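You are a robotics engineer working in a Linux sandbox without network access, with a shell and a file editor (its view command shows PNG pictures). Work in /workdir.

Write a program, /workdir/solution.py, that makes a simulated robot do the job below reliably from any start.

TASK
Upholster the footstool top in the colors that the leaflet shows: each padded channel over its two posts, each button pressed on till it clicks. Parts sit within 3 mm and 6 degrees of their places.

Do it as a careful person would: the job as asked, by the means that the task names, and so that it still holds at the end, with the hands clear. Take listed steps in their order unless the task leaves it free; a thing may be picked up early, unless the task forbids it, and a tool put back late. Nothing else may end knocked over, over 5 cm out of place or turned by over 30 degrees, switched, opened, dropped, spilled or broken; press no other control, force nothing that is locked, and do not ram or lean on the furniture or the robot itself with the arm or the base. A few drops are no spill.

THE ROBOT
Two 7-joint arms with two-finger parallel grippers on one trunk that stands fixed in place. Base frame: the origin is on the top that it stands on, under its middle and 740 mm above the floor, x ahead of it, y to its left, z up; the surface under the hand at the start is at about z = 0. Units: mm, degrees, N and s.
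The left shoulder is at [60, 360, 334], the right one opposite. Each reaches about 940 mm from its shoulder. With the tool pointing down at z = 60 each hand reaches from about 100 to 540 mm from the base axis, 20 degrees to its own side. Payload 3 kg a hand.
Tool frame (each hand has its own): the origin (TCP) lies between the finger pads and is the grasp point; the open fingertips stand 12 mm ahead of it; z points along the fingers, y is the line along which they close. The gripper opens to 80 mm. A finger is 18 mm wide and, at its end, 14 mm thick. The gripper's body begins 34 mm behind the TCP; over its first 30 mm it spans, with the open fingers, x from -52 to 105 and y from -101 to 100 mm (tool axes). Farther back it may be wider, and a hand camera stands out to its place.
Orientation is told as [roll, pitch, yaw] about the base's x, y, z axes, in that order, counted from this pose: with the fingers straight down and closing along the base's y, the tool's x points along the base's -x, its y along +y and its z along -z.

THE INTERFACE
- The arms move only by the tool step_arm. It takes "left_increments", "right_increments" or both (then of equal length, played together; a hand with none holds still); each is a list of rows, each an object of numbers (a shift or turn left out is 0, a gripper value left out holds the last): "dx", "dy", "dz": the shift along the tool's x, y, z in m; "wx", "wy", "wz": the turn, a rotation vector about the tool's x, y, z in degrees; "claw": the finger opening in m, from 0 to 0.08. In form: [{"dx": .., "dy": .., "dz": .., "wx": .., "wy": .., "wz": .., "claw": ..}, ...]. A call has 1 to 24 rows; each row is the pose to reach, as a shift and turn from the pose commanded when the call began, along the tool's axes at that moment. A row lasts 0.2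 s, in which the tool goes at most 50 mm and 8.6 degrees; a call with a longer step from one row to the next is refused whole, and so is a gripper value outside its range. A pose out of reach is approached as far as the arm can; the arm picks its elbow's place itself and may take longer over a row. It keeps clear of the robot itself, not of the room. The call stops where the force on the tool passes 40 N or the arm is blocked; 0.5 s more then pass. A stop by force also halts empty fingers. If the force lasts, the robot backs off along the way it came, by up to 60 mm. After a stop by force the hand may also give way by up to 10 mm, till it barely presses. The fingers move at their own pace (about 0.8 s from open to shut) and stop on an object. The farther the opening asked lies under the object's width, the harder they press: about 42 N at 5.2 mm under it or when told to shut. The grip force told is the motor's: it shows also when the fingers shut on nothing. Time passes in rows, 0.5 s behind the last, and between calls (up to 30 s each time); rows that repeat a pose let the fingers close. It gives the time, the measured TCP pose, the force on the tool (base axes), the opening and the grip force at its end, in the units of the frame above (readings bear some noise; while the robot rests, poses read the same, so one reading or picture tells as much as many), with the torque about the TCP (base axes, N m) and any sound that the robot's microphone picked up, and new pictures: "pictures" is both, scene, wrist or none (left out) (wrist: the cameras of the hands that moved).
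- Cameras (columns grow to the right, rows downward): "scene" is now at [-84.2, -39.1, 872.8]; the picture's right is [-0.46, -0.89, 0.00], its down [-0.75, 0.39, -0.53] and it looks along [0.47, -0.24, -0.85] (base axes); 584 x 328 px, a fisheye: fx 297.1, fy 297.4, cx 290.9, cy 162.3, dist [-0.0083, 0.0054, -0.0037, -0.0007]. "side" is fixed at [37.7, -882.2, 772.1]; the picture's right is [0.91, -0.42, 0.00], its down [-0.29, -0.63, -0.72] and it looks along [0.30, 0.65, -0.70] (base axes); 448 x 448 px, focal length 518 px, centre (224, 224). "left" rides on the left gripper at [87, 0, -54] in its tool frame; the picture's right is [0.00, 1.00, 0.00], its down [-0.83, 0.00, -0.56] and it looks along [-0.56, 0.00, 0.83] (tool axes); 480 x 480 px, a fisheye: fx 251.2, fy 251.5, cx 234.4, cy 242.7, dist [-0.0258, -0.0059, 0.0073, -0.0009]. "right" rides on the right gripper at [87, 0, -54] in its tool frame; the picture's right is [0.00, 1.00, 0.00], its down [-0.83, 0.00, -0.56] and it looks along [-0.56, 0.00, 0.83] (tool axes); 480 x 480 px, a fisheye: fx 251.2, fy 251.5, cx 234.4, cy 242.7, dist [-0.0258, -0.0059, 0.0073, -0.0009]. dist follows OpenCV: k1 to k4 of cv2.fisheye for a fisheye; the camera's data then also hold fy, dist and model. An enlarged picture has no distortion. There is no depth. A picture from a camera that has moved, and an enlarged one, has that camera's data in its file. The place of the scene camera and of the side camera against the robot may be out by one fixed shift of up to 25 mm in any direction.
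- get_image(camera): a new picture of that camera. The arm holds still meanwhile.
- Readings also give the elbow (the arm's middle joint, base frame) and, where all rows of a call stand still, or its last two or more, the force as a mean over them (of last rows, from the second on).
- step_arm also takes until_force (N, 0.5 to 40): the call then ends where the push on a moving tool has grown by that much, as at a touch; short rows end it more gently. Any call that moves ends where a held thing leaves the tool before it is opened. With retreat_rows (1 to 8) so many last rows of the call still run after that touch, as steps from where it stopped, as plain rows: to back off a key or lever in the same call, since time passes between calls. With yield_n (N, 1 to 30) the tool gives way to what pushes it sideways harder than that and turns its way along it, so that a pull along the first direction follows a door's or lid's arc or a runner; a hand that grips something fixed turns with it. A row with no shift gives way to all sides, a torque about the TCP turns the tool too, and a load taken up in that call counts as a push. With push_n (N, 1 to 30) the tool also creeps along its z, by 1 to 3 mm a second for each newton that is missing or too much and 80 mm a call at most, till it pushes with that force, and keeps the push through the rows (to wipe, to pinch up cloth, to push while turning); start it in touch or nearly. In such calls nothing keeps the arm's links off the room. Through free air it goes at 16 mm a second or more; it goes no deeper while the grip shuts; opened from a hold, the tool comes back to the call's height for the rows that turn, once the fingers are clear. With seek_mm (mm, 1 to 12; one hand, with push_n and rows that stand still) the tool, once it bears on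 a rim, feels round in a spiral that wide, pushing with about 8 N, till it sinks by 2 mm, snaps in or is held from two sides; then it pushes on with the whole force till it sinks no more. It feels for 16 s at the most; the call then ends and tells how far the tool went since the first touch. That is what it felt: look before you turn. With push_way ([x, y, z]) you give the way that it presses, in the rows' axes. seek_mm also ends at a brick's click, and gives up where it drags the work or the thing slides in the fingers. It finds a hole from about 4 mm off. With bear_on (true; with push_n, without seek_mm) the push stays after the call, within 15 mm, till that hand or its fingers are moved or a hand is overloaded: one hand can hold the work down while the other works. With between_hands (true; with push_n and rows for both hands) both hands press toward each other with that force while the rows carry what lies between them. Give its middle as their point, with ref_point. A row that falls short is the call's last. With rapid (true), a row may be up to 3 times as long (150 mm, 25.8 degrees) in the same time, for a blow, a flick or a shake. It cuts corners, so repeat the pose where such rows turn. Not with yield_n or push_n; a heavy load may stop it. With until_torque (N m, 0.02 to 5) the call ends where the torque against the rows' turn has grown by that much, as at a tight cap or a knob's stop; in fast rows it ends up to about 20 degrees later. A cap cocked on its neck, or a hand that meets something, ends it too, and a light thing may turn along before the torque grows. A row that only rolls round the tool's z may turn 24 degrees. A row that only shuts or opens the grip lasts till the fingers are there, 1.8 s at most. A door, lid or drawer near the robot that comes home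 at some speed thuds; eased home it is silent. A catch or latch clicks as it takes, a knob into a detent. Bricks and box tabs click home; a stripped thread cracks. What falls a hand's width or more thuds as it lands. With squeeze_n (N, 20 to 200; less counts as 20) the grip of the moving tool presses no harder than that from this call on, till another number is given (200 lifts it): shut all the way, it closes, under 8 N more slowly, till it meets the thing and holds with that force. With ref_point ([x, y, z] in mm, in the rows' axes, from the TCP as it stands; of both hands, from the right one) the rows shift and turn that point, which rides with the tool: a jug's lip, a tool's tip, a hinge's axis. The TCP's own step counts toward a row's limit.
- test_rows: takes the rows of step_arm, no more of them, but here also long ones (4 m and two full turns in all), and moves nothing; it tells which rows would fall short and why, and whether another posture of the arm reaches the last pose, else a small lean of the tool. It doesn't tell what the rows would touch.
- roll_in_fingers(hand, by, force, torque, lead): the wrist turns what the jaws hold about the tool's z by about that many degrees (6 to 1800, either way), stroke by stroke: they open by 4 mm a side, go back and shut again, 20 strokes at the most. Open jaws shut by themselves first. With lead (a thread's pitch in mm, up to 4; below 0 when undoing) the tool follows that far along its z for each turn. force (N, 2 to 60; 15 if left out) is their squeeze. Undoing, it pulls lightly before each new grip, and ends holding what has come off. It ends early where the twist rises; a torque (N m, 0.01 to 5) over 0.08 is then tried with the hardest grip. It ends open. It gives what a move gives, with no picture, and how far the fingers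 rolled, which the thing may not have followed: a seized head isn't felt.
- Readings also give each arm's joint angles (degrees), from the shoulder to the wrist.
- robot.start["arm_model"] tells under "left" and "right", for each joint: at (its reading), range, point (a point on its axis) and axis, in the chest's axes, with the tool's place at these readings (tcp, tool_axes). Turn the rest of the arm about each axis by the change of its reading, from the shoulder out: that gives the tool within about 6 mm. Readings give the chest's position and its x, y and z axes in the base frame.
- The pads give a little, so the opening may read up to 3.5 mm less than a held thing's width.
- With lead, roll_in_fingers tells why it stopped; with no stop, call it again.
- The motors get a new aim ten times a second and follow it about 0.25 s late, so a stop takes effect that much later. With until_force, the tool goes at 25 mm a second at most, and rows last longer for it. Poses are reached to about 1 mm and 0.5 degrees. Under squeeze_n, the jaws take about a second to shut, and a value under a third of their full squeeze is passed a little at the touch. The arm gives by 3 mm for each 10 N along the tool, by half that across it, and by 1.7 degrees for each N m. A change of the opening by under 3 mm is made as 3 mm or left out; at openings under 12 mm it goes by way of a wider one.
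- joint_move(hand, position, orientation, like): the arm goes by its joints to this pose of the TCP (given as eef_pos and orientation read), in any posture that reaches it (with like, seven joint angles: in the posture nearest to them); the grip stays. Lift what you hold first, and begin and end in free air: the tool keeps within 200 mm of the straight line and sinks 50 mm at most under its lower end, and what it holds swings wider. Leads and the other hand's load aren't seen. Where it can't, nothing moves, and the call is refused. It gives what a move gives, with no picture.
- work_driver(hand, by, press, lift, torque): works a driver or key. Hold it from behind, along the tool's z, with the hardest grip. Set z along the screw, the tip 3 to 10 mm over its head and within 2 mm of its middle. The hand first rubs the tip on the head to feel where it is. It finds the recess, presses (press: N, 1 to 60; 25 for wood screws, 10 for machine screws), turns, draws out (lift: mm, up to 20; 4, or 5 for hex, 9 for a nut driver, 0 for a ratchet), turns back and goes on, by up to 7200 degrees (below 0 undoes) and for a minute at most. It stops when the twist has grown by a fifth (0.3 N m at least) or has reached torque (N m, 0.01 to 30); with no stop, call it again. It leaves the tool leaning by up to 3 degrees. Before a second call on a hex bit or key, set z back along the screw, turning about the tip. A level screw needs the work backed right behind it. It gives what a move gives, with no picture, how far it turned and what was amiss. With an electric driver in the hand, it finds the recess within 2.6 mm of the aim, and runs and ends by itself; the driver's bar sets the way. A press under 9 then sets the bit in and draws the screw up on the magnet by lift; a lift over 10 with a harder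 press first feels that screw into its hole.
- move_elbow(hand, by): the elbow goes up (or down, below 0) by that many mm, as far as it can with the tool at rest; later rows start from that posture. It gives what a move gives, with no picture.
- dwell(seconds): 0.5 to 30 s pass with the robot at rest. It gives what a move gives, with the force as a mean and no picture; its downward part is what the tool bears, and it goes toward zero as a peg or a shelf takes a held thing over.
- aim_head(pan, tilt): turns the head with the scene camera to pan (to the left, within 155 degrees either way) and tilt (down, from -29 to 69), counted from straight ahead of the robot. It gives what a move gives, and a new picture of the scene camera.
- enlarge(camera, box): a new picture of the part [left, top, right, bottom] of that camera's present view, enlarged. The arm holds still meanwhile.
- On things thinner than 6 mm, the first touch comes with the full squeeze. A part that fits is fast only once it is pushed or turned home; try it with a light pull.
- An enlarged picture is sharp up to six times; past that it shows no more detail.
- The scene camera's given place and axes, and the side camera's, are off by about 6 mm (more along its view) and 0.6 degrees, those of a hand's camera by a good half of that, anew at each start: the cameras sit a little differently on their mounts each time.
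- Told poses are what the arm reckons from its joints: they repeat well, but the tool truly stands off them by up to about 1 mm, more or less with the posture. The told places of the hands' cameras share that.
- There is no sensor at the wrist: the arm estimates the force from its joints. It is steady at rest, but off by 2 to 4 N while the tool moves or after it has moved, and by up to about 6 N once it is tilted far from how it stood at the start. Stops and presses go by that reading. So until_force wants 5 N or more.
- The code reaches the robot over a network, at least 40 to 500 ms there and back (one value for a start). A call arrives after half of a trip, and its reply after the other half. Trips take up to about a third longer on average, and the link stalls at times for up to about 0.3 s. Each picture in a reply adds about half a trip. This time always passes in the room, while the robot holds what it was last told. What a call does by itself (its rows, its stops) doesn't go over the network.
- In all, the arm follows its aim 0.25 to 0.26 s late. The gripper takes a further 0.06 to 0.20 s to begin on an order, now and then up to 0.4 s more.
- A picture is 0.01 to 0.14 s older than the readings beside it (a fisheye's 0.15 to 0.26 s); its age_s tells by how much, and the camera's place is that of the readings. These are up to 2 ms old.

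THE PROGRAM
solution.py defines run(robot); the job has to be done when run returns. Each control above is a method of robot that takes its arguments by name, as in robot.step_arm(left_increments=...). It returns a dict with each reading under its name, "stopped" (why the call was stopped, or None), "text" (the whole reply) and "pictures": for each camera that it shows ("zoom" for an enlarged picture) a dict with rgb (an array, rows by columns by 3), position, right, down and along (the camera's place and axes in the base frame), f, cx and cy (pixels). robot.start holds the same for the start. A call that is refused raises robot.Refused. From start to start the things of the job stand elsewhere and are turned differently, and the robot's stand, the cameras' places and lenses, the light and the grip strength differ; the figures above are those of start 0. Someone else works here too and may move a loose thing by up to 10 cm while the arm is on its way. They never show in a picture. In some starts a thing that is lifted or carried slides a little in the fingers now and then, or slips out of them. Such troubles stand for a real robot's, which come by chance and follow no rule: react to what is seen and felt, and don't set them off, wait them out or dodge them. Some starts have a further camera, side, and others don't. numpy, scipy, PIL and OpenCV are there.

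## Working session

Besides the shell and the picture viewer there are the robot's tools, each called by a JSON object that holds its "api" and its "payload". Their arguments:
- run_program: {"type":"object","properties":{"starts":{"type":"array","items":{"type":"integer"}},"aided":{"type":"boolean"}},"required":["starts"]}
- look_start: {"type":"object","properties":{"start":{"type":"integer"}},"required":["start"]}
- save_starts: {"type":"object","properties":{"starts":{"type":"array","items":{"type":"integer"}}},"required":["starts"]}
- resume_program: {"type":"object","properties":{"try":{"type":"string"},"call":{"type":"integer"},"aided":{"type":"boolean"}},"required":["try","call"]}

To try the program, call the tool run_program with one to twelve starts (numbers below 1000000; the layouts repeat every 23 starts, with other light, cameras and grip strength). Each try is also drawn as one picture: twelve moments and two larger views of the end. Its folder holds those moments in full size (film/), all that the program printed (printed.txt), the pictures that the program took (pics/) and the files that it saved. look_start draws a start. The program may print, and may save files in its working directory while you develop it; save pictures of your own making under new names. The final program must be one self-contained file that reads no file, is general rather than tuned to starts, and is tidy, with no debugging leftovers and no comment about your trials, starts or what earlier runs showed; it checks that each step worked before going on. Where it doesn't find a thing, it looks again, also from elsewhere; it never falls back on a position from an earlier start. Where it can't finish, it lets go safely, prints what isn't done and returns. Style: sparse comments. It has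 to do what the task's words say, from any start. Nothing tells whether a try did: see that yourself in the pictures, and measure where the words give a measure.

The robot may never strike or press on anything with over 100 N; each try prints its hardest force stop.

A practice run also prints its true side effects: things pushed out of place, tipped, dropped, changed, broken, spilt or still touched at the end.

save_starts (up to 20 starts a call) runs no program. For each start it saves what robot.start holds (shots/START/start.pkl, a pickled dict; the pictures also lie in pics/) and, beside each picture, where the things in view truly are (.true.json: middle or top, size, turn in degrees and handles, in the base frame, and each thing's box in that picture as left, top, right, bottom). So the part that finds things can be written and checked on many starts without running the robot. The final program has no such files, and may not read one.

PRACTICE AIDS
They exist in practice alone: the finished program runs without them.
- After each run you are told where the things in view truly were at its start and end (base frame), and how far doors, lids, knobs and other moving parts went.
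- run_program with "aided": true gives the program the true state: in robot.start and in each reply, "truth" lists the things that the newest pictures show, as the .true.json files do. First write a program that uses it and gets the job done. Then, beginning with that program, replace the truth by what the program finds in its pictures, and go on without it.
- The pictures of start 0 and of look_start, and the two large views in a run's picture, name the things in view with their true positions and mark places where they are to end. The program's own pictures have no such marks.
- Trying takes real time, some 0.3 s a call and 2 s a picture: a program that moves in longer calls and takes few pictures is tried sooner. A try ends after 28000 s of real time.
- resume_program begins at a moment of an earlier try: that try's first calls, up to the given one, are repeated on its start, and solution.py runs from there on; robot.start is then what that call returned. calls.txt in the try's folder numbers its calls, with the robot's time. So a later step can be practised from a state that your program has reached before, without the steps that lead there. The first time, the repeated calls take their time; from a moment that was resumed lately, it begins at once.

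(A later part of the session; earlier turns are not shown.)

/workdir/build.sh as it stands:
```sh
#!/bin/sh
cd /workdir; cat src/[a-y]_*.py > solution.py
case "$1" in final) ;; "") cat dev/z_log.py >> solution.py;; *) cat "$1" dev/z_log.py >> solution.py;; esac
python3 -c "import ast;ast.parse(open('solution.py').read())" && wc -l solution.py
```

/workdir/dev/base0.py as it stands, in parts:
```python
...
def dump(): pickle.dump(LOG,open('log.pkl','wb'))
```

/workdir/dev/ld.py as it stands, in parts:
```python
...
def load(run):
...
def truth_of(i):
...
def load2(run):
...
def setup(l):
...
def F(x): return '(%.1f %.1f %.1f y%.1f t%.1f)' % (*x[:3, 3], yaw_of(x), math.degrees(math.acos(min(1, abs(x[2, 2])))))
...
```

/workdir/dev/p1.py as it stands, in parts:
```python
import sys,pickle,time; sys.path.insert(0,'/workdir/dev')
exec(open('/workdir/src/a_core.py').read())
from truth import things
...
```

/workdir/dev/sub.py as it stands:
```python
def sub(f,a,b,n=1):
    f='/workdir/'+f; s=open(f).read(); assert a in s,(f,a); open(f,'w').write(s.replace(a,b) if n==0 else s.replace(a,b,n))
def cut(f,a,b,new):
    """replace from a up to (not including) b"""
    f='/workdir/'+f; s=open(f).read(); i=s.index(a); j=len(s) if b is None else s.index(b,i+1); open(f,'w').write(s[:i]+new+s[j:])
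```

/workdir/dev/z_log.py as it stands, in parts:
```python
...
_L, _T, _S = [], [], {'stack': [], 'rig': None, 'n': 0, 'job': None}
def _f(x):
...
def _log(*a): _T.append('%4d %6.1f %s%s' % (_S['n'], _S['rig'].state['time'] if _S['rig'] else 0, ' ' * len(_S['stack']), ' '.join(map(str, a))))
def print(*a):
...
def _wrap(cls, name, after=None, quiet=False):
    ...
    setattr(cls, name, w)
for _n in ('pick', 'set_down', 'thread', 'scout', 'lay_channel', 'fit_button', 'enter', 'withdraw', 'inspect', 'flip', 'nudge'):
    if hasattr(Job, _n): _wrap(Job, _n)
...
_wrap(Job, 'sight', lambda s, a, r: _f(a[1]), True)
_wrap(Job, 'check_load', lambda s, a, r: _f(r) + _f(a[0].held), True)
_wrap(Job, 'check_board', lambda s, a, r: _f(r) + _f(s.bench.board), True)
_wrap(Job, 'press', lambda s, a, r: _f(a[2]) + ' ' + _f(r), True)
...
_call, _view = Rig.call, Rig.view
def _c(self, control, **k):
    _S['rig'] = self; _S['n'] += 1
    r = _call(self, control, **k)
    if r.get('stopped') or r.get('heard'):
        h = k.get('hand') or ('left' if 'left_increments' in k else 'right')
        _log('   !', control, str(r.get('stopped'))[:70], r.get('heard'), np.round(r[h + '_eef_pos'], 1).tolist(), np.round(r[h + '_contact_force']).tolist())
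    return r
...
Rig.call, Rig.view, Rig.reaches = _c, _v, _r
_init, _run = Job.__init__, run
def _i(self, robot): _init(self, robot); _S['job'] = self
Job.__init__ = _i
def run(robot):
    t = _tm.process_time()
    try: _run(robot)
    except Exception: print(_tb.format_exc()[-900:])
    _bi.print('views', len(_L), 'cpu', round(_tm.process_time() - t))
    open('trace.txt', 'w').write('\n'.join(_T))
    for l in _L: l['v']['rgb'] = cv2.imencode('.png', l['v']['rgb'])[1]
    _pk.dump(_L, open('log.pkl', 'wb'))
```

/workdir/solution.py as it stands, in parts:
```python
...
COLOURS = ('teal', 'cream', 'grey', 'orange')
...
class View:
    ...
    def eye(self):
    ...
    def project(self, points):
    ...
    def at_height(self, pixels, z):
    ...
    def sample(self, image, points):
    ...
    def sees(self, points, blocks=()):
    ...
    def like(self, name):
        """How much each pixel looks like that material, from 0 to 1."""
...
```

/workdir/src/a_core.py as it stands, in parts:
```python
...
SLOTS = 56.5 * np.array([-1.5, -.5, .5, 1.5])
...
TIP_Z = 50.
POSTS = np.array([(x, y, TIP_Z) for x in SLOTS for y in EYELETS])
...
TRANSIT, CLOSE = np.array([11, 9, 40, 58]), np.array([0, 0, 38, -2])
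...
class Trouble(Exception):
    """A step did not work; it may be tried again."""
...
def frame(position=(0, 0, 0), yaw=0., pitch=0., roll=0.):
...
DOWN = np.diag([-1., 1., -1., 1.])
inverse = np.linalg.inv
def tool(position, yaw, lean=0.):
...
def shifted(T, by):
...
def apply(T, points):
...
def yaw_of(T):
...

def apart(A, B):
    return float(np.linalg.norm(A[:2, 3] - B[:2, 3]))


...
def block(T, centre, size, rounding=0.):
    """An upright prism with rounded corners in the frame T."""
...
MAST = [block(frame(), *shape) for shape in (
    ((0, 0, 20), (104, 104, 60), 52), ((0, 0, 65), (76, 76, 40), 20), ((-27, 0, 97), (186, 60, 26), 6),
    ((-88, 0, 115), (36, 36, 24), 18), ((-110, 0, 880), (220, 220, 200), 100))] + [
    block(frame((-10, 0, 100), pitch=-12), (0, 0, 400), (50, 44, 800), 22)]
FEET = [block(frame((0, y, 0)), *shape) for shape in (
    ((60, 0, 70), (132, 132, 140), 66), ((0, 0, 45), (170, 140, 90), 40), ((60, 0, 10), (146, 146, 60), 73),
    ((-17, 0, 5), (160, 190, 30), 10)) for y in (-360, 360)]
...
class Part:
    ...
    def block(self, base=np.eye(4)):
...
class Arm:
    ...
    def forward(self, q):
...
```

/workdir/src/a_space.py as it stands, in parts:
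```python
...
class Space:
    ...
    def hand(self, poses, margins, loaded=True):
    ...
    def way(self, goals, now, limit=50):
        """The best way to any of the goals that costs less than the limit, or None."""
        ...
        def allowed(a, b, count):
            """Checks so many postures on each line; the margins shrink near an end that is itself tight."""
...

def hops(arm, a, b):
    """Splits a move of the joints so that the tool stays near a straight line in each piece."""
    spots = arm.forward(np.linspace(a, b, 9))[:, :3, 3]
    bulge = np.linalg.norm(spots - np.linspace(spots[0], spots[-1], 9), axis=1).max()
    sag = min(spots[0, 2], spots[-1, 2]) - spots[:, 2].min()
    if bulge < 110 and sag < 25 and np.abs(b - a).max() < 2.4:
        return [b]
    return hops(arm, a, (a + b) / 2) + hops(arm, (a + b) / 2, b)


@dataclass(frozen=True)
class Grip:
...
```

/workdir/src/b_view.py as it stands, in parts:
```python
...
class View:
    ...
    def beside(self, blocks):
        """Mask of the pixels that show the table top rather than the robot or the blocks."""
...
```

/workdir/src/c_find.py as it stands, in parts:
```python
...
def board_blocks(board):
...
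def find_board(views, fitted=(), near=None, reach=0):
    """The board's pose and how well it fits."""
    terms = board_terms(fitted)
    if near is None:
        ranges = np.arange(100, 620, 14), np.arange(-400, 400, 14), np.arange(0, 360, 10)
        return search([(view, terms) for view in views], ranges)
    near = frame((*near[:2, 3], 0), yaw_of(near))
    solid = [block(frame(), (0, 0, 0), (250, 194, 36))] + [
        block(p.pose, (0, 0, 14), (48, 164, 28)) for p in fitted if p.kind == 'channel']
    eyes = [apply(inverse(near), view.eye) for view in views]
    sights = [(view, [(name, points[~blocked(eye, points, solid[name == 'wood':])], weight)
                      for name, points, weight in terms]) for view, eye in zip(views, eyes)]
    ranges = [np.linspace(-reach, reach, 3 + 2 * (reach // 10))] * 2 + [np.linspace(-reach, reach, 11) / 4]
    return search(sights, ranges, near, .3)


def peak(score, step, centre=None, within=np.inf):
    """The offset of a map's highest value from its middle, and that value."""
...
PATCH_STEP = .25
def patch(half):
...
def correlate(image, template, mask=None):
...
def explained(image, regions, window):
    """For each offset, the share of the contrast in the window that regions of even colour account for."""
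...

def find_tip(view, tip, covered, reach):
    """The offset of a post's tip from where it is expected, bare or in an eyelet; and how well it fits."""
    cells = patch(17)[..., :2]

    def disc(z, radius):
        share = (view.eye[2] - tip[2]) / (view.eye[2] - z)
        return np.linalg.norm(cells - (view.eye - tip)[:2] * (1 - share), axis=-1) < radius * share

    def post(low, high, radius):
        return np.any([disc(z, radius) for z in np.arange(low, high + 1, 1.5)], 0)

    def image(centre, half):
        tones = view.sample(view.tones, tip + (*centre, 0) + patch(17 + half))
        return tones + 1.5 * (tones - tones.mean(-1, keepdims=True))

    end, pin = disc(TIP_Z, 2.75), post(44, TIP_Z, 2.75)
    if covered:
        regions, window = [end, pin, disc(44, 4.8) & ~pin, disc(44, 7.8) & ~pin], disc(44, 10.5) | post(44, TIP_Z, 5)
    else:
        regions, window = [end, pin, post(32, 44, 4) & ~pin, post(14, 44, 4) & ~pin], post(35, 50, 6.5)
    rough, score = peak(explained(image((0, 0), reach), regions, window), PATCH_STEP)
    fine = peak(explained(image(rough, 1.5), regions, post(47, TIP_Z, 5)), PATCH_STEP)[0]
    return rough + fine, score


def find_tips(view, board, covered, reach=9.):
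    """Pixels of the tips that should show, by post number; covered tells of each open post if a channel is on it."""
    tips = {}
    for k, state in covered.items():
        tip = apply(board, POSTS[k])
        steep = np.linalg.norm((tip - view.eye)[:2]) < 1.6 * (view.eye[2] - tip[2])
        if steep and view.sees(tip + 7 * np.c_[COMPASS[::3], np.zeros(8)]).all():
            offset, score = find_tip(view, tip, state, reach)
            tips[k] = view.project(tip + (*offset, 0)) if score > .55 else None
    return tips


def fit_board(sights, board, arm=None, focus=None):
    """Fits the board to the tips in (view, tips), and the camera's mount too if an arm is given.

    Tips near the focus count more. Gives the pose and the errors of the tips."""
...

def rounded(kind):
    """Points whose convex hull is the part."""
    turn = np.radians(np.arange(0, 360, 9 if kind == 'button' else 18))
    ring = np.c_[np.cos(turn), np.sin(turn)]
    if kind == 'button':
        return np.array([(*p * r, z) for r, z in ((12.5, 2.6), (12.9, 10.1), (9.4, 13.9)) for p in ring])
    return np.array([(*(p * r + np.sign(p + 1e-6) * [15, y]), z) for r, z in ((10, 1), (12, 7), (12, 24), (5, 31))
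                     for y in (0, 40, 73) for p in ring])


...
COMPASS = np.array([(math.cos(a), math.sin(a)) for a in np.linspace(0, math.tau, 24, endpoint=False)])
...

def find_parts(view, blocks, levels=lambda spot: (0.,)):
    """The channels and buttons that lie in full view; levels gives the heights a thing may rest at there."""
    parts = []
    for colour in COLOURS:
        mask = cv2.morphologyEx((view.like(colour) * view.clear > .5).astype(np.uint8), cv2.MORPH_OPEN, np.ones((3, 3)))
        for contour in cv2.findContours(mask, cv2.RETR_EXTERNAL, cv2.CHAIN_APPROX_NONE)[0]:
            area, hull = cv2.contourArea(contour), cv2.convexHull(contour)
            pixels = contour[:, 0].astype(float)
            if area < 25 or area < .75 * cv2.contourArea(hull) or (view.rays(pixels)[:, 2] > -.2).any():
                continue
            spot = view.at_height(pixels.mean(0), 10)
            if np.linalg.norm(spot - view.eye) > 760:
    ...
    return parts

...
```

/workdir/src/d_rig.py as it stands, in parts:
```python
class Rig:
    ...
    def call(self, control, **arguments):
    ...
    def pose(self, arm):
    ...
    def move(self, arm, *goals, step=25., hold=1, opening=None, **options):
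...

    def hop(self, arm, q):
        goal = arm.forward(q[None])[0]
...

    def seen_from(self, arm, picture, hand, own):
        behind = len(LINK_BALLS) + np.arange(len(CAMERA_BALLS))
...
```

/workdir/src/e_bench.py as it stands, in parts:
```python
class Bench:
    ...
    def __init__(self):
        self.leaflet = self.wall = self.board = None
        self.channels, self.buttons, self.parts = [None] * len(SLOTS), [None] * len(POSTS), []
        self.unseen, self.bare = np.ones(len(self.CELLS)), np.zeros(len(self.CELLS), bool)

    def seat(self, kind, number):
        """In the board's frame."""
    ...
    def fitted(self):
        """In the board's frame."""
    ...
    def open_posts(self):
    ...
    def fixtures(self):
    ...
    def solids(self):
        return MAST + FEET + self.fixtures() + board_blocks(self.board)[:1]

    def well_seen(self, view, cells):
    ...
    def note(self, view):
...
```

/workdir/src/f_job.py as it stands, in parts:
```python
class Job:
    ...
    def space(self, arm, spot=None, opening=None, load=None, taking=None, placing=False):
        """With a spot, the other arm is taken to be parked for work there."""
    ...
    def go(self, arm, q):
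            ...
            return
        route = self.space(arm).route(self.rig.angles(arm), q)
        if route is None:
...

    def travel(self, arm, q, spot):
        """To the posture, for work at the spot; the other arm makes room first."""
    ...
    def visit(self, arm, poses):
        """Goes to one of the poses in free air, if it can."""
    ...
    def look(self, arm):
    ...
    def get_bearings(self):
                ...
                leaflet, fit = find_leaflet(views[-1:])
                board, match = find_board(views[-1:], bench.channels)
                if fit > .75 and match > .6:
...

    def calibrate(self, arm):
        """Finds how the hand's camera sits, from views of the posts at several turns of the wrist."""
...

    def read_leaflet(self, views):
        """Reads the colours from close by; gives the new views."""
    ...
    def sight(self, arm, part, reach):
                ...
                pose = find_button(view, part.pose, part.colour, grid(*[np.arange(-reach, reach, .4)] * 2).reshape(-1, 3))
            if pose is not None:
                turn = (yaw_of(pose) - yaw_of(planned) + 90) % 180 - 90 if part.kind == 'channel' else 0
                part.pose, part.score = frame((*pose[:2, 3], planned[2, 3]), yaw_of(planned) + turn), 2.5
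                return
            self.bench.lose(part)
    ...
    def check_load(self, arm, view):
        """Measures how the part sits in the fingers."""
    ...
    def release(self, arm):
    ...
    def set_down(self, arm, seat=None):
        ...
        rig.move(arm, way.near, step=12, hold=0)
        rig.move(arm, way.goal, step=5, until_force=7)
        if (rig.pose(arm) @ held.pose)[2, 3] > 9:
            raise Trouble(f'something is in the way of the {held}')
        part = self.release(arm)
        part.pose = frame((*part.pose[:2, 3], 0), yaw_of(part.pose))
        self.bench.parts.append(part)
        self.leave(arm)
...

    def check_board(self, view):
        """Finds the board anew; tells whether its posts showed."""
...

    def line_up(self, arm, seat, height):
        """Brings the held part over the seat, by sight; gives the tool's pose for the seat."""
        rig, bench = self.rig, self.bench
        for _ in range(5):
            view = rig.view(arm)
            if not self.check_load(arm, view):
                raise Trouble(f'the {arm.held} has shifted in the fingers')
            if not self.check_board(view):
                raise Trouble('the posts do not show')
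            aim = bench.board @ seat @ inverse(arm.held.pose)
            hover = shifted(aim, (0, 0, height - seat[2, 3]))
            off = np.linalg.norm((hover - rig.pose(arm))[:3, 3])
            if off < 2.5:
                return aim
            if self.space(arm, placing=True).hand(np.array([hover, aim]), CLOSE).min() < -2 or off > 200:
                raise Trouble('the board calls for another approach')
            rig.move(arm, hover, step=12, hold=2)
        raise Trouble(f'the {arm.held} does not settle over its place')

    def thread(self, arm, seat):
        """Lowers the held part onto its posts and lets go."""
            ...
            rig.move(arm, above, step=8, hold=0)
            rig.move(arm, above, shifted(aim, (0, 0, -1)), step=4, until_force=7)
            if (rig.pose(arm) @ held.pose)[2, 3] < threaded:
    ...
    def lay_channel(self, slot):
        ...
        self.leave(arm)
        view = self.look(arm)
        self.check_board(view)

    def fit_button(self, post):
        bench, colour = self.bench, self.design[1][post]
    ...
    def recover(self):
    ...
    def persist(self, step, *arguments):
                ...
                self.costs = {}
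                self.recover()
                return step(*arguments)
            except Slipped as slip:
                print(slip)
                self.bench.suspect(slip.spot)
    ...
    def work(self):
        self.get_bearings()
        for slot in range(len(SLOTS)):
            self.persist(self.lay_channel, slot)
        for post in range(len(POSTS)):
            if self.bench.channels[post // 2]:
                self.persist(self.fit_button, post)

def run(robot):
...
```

```bash
cd /workdir; export OMP_NUM_THREADS=1 OPENBLAS_NUM_THREADS=1
python3 - <<'EOF'
import sys; sys.path.insert(0,'dev')
from sub import *
cut('src/c_find.py','def find_tip(','def rounded(','''def find_tip(view, tip, covered, reach):
    """The offset of a post's tip from where it is expected, bare or in an eyelet; and how well it fits."""
    cells = patch(17)[..., :2]

    def disc(z, radius):
        share = (view.eye[2] - tip[2]) / (view.eye[2] - z)
        return np.linalg.norm(cells - (view.eye - tip)[:2] * (1 - share), axis=-1) < radius * share

    def post(low, high, radius):
        return np.any([disc(z, radius) for z in np.linspace(low, high, 2 + int(high - low) * 2 // 3)], 0)

    def fit(centre, half, window):
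        tones = view.sample(view.tones, tip + (*centre, 0) + patch(17 + half))
        return explained(tones + 1.5 * (tones - tones.mean(-1, keepdims=True)), regions, window)

    end, pin = disc(TIP_Z, 2.9), post(43, TIP_Z, 2.9)
    if covered:
        regions = [end, pin] + [disc(43, radius) & ~pin for radius in (3.9, 4.8, 7.8)]
        scores = fit((0, 0), reach, disc(43, 10.5) | post(43, TIP_Z, 5))
    else:
        shaft, window = post(14, 43, 4) & ~pin, post(35, TIP_Z, 6.5)
        regions = [end, pin, shaft, post(32, 43, 4) & ~pin]
        logs = view.sample(view.logs, tip + patch(17 + reach))
        scores = (correlate(logs[..., 2] - .6 * logs[..., 0], pin + .3 * end + shaft, window) + fit((0, 0), reach, window)) / 2
    rough, score = peak(scores, PATCH_STEP)
    return rough + peak(fit(rough, 1, post(47, TIP_Z, 5)), PATCH_STEP)[0], score


def find_tips(view, board, covered, reach):
    """(view, post number, pixel) of the tips that show, and the numbers of those that should but don't.

    Covered tells of each open post whether a channel is on it."""
    found, missing = [], []
    for k, state in covered.items():
        tip = apply(board, POSTS[k])
        steep = np.linalg.norm((tip - view.eye)[:2]) < 1.6 * (view.eye[2] - tip[2])
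        if steep and view.sees(tip + 7 * np.c_[COMPASS[::3], np.zeros(8)]).all():
            offset, score = find_tip(view, tip, state, reach)
            if score > (.62 if state else .48):
                found.append((view, k, view.project(tip + (*offset, 0))))
            else:
                missing.append(k)
    return found, missing


def fit_board(tips, board, turn, arm=None, focus=None):
    """Fits the board, whose yaw is known to about that turn, to the tips; with an arm, its camera's mount too.

    Tips near the focus count more. Gives the pose and the errors of the tips."""
    def moved(x):
        if arm:
            arm.correction = frame(x[4:7], *x[7:])
        return board @ frame((x[0], x[1], x[3]), x[2])

    def errors(x):
        posts = apply(moved(x), POSTS)
        return np.array([(view.at_height(pixel, posts[k, 2]) - posts[k])[:2] for view, k, pixel in tips])

    spread = np.array([8, 8, turn, .01, 4, 4, 4, .4, .4, .4] if arm else [3, 3, turn, .5])
    spots = apply(board, POSTS[[k for _, k, _ in tips]])
    weights = 1 if focus is None else 70 / (50 + np.linalg.norm((spots - focus)[:, :2], axis=1, keepdims=True))
    x = least_squares(lambda x: np.r_[(weights * errors(x)).ravel(), .3 * x / spread], 0 * spread,
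                      loss='cauchy', f_scale=.7).x
    return moved(x), np.linalg.norm(errors(x), axis=1)


''')
sub('src/c_find.py','''def find_parts(view, blocks, levels=lambda spot: (0.,)):
    """The channels and buttons that lie in full view; levels gives the heights a thing may rest at there."""
    parts = []
    for colour in COLOURS:
        mask = cv2.morphologyEx((view.like(colour) * view.clear > .5)''','''def find_parts(view, blocks, levels=lambda spot: (0.,)):
    """The channels and buttons that lie in full view; levels gives the heights a thing may rest at there."""
    parts, free = [], view.beside(blocks)
    for colour in COLOURS:
        mask = cv2.morphologyEx((view.like(colour) * free > .5)''')
sub('src/a_core.py','''def apart(A, B):''','''def levelled(T):
    return frame((*T[:2, 3], 0), yaw_of(T))


def apart(A, B):''')
sub('src/c_find.py',"near = frame((*near[:2, 3], 0), yaw_of(near))","near = levelled(near)")
sub('src/e_bench.py','''        return MAST + FEET + self.fixtures() + board_blocks(self.board)[:1]
''','''        return MAST + FEET + self.fixtures() + board_blocks(self.board)[:1] + [
            p.block(self.board) for p in self.fitted()]

    def track(self, views, reach=6., turn=.5):
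        """Corrects the board's pose from its posts; tells whether the views bear it out."""
        board, tips, missing = levelled(self.board), [], []
        for view in views:
            found, lacking = find_tips(view, board, self.open_posts(), reach)
            tips, missing = tips + found, missing + lacking
        errors = np.zeros(0)
        if tips:
            board, errors = fit_board(tips, board, turn, focus=views[-1].tool[:3, 3])
        if 2 * (errors < 1.4).sum() < len(tips) + len(missing) or find_board(views[-1:], self.fitted(), board, 3)[1] < .5:
            return False
        self.board = board
        return True
''')
sub('src/e_bench.py',"        self.leaflet = self.wall = self.board = None\n","        self.leaflet = self.wall = self.board = None\n        self.board_moved = False\n")
f='src/f_job.py'
sub(f,"find_board(views[-1:], bench.channels)","find_board(views[-1:])")
cut(f,'    def calibrate(self','    def read_leaflet','''    def over_board(self, arm, height, turns, shift=0):
        """Takes a view of the board at a turn of the hand that is not yet among the turns; or None."""
        centre = self.bench.board[:3, 3] + (0, 0, height)
        yaws = [yaw for yaw in range(0, 360, 20) if all(abs((yaw - used + 180) % 360 - 180) > 35 for used in turns)]
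        if yaws and self.visit(arm, [tool(centre, yaw) @ frame((shift, 0, 0)) for yaw in yaws]):
            turns.append(yaw_of(self.rig.pose(arm)))
            return self.rig.view(arm)

    def calibrate(self, arm):
        """Finds how the hand's camera sits, from views of the posts at several heights and turns."""
        bench, turns = self.bench, []
        views = [view for height, shift in ((260, 0), (135, -60), (135, 20), (90, 0), (135, -40), (190, -30))
                 if (view := self.over_board(arm, height, turns, shift))]
        if len(views) < 4:
            raise Trouble(f'the {arm.name} arm does not get over the board')
        board = find_board(views, (), find_board(views[-1:], (), bench.board, 120)[0], 10)[0]
        for reach in (12, 4):
            tips = [tip for view in views for tip in find_tips(view, board, bench.open_posts(), reach)[0]]
            if len(tips) < 15:
                raise Trouble('too few posts show')
            board, errors = fit_board(tips, board, 5, arm)
        if np.percentile(errors, 80) > 1.3:
            arm.correction = frame()
            raise Trouble('the views of the posts disagree')
        bench.board = board
        return views

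    def refind_board(self):
        bench, turns = self.bench, []
        for height, arm in itertools.product((230, 300, 170), self.arms):
            view = self.over_board(arm, height, turns)
            if view:
                known = bench.board
                for guess in (known, find_board([view], bench.fitted(), known, 130)[0]):
                    bench.board = guess
                    if bench.track([view], 12, 3) and bench.track([view], 4, 1):
                        bench.board_moved = False
                        return bench.note(view)
                bench.board = known
        raise Trouble('the board is not in sight')

''')
cut(f,'    def check_board(self','    def thread(self','''    def line_up(self, arm, seat, height):
        """Brings the held part over the seat, by sight; gives the tool's pose for the seat."""
        rig, bench, views = self.rig, self.bench, []
        for _ in range(5):
            views.append(rig.view(arm))
            self.check_load(arm, views[-1])
            bench.board_moved = not bench.track(views[-2:])
            if bench.board_moved and len(views) > 1:
                raise Trouble('the posts are not where they were')
            aim = bench.board @ seat @ inverse(arm.held.pose)
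            hover = shifted(aim, (0, 0, height - seat[2, 3]))
            if np.linalg.norm((hover - rig.pose(arm))[:3, 3]) < 2.5 and not bench.board_moved:
                return aim
            if self.space(arm, placing=True).hand(np.array([hover, aim]), CLOSE).min() < -2:
                raise Trouble('the board calls for another approach')
            rig.move(arm, hover, step=12, hold=2)
        raise Trouble(f'the {arm.held} does not settle over its place')

''')
sub(f,'''        if pose is not None:
            held.pose = inverse(hand) @ pose
        return pose is not None
''','''        if pose is None:
            raise Trouble(f'the {held} has shifted in the fingers')
        held.pose = inverse(hand) @ pose
''')
sub(f,'''        rig.move(arm, way.goal, step=5, until_force=7)
        if (rig.pose(arm) @ held.pose)[2, 3] > 9:
            raise Trouble(f'something is in the way of the {held}')
        part = self.release(arm)
        part.pose = frame((*part.pose[:2, 3], 0), yaw_of(part.pose))
''','''        rig.move(arm, way.goal, step=3, until_force=7)
        part = self.release(arm)
        part.pose = levelled(part.pose)
''')
sub(f,"shifted(aim, (0, 0, -1)), step=4, until_force=7)","shifted(aim, (0, 0, -1)), step=3, until_force=7)")
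cut(f,"        view = self.look(arm)\n        self.check_board(view)","    def fit_button",'''        view = self.look(arm)
        bench.board_moved = not bench.track([view])

''')
sub(f,'''                self.recover()
                return''','''                self.recover()
                if self.bench.board_moved:
                    self.refind_board()
                return''')
cut(f,"        route = self.space(arm).route","    def travel",'''        for _ in range(4):
            route = self.space(arm).route(self.rig.angles(arm), q)
            if route and all(self.rig.follow(arm, node) for node in route):
                return
        raise Trouble(f'the {arm.name} arm finds no clear route')

''')
cut('src/d_rig.py',"    def hop(self","    def seen_from",'''    def follow(self, arm, q, halvings=3):
        """Moves the joints straight to these angles, in pieces where need be; tells whether that was allowed."""
        now = self.angles(arm)
        if is_direct(arm, now, q) and self.hop(arm, q):
            return True
        return halvings > 0 and all(self.follow(arm, end, halvings - 1) for end in ((now + q) / 2, q))

    def hop(self, arm, q):
        goal = arm.forward(q[None])[0]
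        angles = Rotation.from_matrix((goal @ DOWN)[:3, :3]).as_euler('xyz', degrees=True)
        try:
            reply = self.call('joint_move', hand=arm.name, position=goal[:3, 3].tolist(),
                              orientation=angles.tolist(), like=np.degrees(q).tolist())
        except self.robot.Refused:
            return False
        if reply['stopped'] and np.linalg.norm(self.pose(arm)[:3, 3] - goal[:3, 3]) > 10:
            raise Trouble(f'the {arm.name} arm was stopped: {reply["stopped"]}')
        return True

''')
sub('src/d_rig.py',"halvings=3","halvings=4")
cut('src/a_space.py','def hops(','@dataclass(frozen','''def is_direct(arm, a, b):
    """Whether the tool stays near a straight line while the joints go from a to b."""
    spots = arm.forward(np.linspace(a, b, 9))[:, :3, 3]
    bulge = np.linalg.norm(spots - np.linspace(spots[0], spots[-1], 9), axis=1).max()
    sag = min(spots[0, 2], spots[-1, 2]) - spots[:, 2].min()
    return bulge < 110 and sag < 25 and np.abs(b - a).max() < 2.4


''')
# logger
f='dev/z_log.py'
sub(f,"_wrap(Job, 'check_load', lambda s, a, r: _f(r) + _f(a[0].held), True)\n_wrap(Job, 'check_board', lambda s, a, r: _f(r) + _f(s.bench.board), True)","_wrap(Job, 'check_load', lambda s, a, r: _f(a[0].held), True)\n_wrap(Bench, 'track', lambda s, a, r: _f(r) + _f(s.board), True)")
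sub(f,"'withdraw', 'inspect'","'withdraw', 'refind_board', 'inspect'")
sub(f,"""    r = _call(self, control, **k)
""","""    try: r = _call(self, control, **k)
    except self.robot.Refused as e:
        _S['n'] -= 1; h = k.get('hand')
        _log('   REFUSED', control, str(e)[:80], h and np.round(self.state[h + '_joint angles']).tolist(), h and np.round(k['like']).tolist()); raise
    if control == 'joint_move' and np.abs(np.array(r[k['hand'] + '_joint angles']) - k['like']).max() > 6: _log('   POSTURE', np.round(r[k['hand'] + '_joint angles']).tolist(), np.round(k['like']).tolist())
""")
sub(f,"""_init, _run =""","""_recover, _SN = Job.recover, {}
def _rc(self):
    rig = self.rig; state, robot = rig.state, rig.robot
    rig.state, rig.robot = {k: v for k, v in state.items() if k not in ('pictures', 'truth')}, None
    pics = [a.picture for a in self.arms]
    for a in self.arms: a.picture = dict(a.picture, rgb=None)
    _SN[_S['n']] = _pk.dumps(_plain(self))
    rig.state, rig.robot = state, robot
    for a, p in zip(self.arms, pics): a.picture = p
    return _recover(self)
def _plain(x, seen=None):
    seen = {} if seen is None else seen
    if id(x) in seen: return seen[id(x)]
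    if isinstance(x, (Job, Rig, Bench, Arm, Part)):
        d = seen[id(x)] = {'__c': type(x).__name__}
        d.update({k: _plain(v, seen) for k, v in x.__dict__.items() if k not in ('costs',)}); return d
    if isinstance(x, (list, tuple)): return type(x)(_plain(v, seen) for v in x)
    return None if isinstance(x, View) else x
def _thaw(x, seen=None):
    seen = {} if seen is None else seen
    if id(x) in seen: return seen[id(x)]
    if isinstance(x, dict) and '__c' in x:
        o = seen[id(x)] = object.__new__(globals()[x['__c']])
        o.__dict__.update({k: _thaw(v, seen) for k, v in x.items() if k != '__c'}); return o
    return type(x)(_thaw(v, seen) for v in x) if isinstance(x, (list, tuple)) else x
Job.recover = _rc
_init, _run =""")
sub(f,"def _i(self, robot): _init(self, robot); _S['job'] = self","""def _i(self, robot):
    if '_SNAP' in globals():
        import base64, zlib
        self.__dict__.update(_thaw(_pk.loads(zlib.decompress(base64.b64decode(_SNAP)))).__dict__)
        self.rig.robot = robot; self.rig.state.update(robot.start); _S['n'] = _CALL
        for a in self.arms: a.picture['rgb'] = np.zeros((480, 480, 3), np.uint8)
        if self.design: Job.get_bearings = lambda s: None
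        globals().get('_patch', lambda j: 0)(self)
    else: _init(self, robot)
    _S['job'] = self""")
sub(f,"    _pk.dump(_L, open('log.pkl', 'wb'))","    _pk.dump(_L, open('log.pkl', 'wb')); _pk.dump(_SN, open('snaps.pkl', 'wb'))")
sub('src/f_job.py','''        for slot in range(len(SLOTS)):
            self.persist(self.lay_channel, slot)
        for post in range(len(POSTS)):
            if self.bench.channels[post // 2]:''','''        for slot in range(len(SLOTS)):
            if not self.bench.channels[slot]:
                self.persist(self.lay_channel, slot)
        for post in range(len(POSTS)):
            if self.bench.channels[post // 2] and not self.bench.buttons[post]:''')
EOF
cat > dev/resume.py <<'EOF'
"""resume.py RUN CALL [extra.py]: builds solution.py to go on from the snapshot at that call"""
import sys,pickle,glob,zlib,base64,subprocess
S=pickle.load(open(glob.glob(f'/workdir/runs/{sys.argv[1]}*/snaps.pkl')[0],'rb')); n=int(sys.argv[2])
if n not in S: print(sorted(S)); sys.exit()
open('/workdir/v/snap.py','w').write('\n_CALL = %d\n_SNAP = %r\n'%(n,base64.b64encode(zlib.compress(S[n])).decode())+(open(sys.argv[3]).read() if len(sys.argv)>3 else ''))
subprocess.run(['/workdir/build.sh','v/snap.py'])
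EOF
cat > dev/u2.py <<'EOF'
exec(open('/workdir/dev/ld.py').read())
np.set_printoptions(precision=2,suppress=True,linewidth=200)
def corr(a): return np.r_[a.correction[:3,3],Rotation.from_matrix(a.correction[:3,:3]).as_euler('xyz',degrees=True)]
C=pickle.load(open('v/corr.pkl','rb'))
for s in (47,43,49,55):
    L=load2('019_start%d'%s); T=truth_of(s)[1]
    for arm in('left','right'):
        V=[l for l in L if l['arm']==arm and (l['tag']=='calibrate' or l['call']>34 and l['tag']=='')and l['v'].tool[2,3]<300 and l['board'] is not None and apart(l['v'].tool,l['board'])<100]
        a=setup(V[-1]).arm; a.correction=frame(); views=[V[i]['v'] for i in (1,6,9,12,10,8)]; t0=time.time()
        board = find_board(views, (), find_board(views[-1:], (), T@frame((40,30,0),8), 120)[0], 10)[0]; b0=board
        for reach in (12, 4):
            tips = [tip for view in views for tip in find_tips(view, board, dict.fromkeys(range(8),False), reach)[0]]
            board, e = fit_board(tips, board, 5, a)
        print(s,arm,F(inverse(board)@b0),len(tips),np.percentile(e,[50,80,100]),corr(NS(correction=inverse(C[s,arm][0])@a.correction)),F(inverse(C[s,arm][1])@board),round(time.time()-t0,1))
EOF
python3 dev/u2.py; ./build.sh
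```

```text
47 left (1.3 0.3 -0.0 y-0.0 t0.0) 44 [0.3  0.54 0.78] [-0.16 -0.22 -0.33 -0.16  0.06 -0.07] (-0.1 0.2 0.0 y0.0 t0.0) 9.6
47 right (2.3 0.9 -0.0 y-0.7 t0.0) 44 [0.35 0.59 1.08] [ 0.28  0.15 -0.31 -0.07 -0.13  0.1 ] (0.1 0.1 0.0 y-0.2 t0.0) 9.8
43 left (-3.5 4.9 0.0 y0.1 t0.0) 45 [0.29 0.43 1.15] [-0.09  0.13 -0.09 -0.    0.01  0.14] (-0.1 0.1 0.0 y-0.1 t0.0) 9.9
43 right (1.0 1.7 -0.0 y-0.4 t0.0) 45 [0.25 0.34 0.88] [-0.12  0.41 -0.22  0.04  0.01  0.11] (-0.1 0.1 0.0 y-0.1 t0.0) 9.6
49 left (-0.9 0.7 -0.0 y-0.2 t0.0) 42 [0.35 0.51 1.17] [-0.16 -0.02 -0.07 -0.1   0.05 -0.03] (-0.1 0.2 0.0 y-0.0 t0.0) 9.0
49 right (-2.2 2.4 -0.0 y-0.4 t0.0) 44 [0.26 0.46 1.01] [ 0.07 -0.05 -0.25 -0.06 -0.04  0.05] (-0.1 0.3 0.0 y-0.1 t0.0) 9.7
55 left (1.6 -0.9 -0.0 y-0.0 t0.0) 44 [0.25 0.41 0.67] [ 0.33 -0.18 -0.26 -0.19 -0.1  -0.07] (0.1 -0.1 -0.0 y0.0 t0.0) 9.3
55 right (-0.1 -0.3 -0.0 y-0.9 t0.0) 43 [0.26 0.37 1.  ] [-0.1   0.07 -0.52 -0.06  0.05 -0.41] (0.2 0.2 0.0 y0.4 t0.0) 8.9
1736 solution.py
```

```bash
cd /workdir && ls && ls src dev runs && cat build.sh && wc -l src/*.py solution.py
```

```text
build.sh
dev
pics
runs
shots
solution.py
src
start0
v
dev:
base0.py
c1.py
c2.py
cam.py
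collect.py
collect2.py
collect3.py
collect4.py
collect5.py
collect6.py
g1.py
g2.py
g3.py
k1.py
kin0.py
ld.py
m1.py
m2.py
m3.py
p1.py
p2.py
p3.py
p4.py
p5.py
p6.py
resume.py
sub.py
t1.py
t2.py
t3.py
truth.py
u1.py
u2.py
u3.py
u4.py
u5.py
u6.py
u7.py
u8.py
u9.py
v1.py
v2.py
v3.py
x_cal.py
z_log.py

runs:
003_start8
004_start20
005_start20
006_start20
007_start20
008_start20
009_start20
010_start20
011_start14
012_start7
013_start23
013_start26
013_start28
013_start29
013_start32
013_start33
013_start36
013_start42
014_start1
014_start20
015_start10
016_start7
017_start7
018_start43
018_start47
019_start43
019_start47
019_start49
019_start55

src:
a_core.py
a_space.py
b_view.py
c_find.py
d_rig.py
e_bench.py
f_job.py
#!/bin/sh
cd /workdir; cat src/[a-y]_*.py > solution.py
case "$1" in final) ;; "") cat dev/z_log.py >> solution.py;; *) cat "$1" dev/z_log.py >> solution.py;; esac
python3 -c "import ast;ast.parse(open('solution.py').read())" && wc -l solution.py
   252 src/a_core.py
   212 src/a_space.py
   157 src/b_view.py
   357 src/c_find.py
   102 src/d_rig.py
   104 src/e_bench.py
   444 src/f_job.py
  1736 solution.py
  3364 total
```

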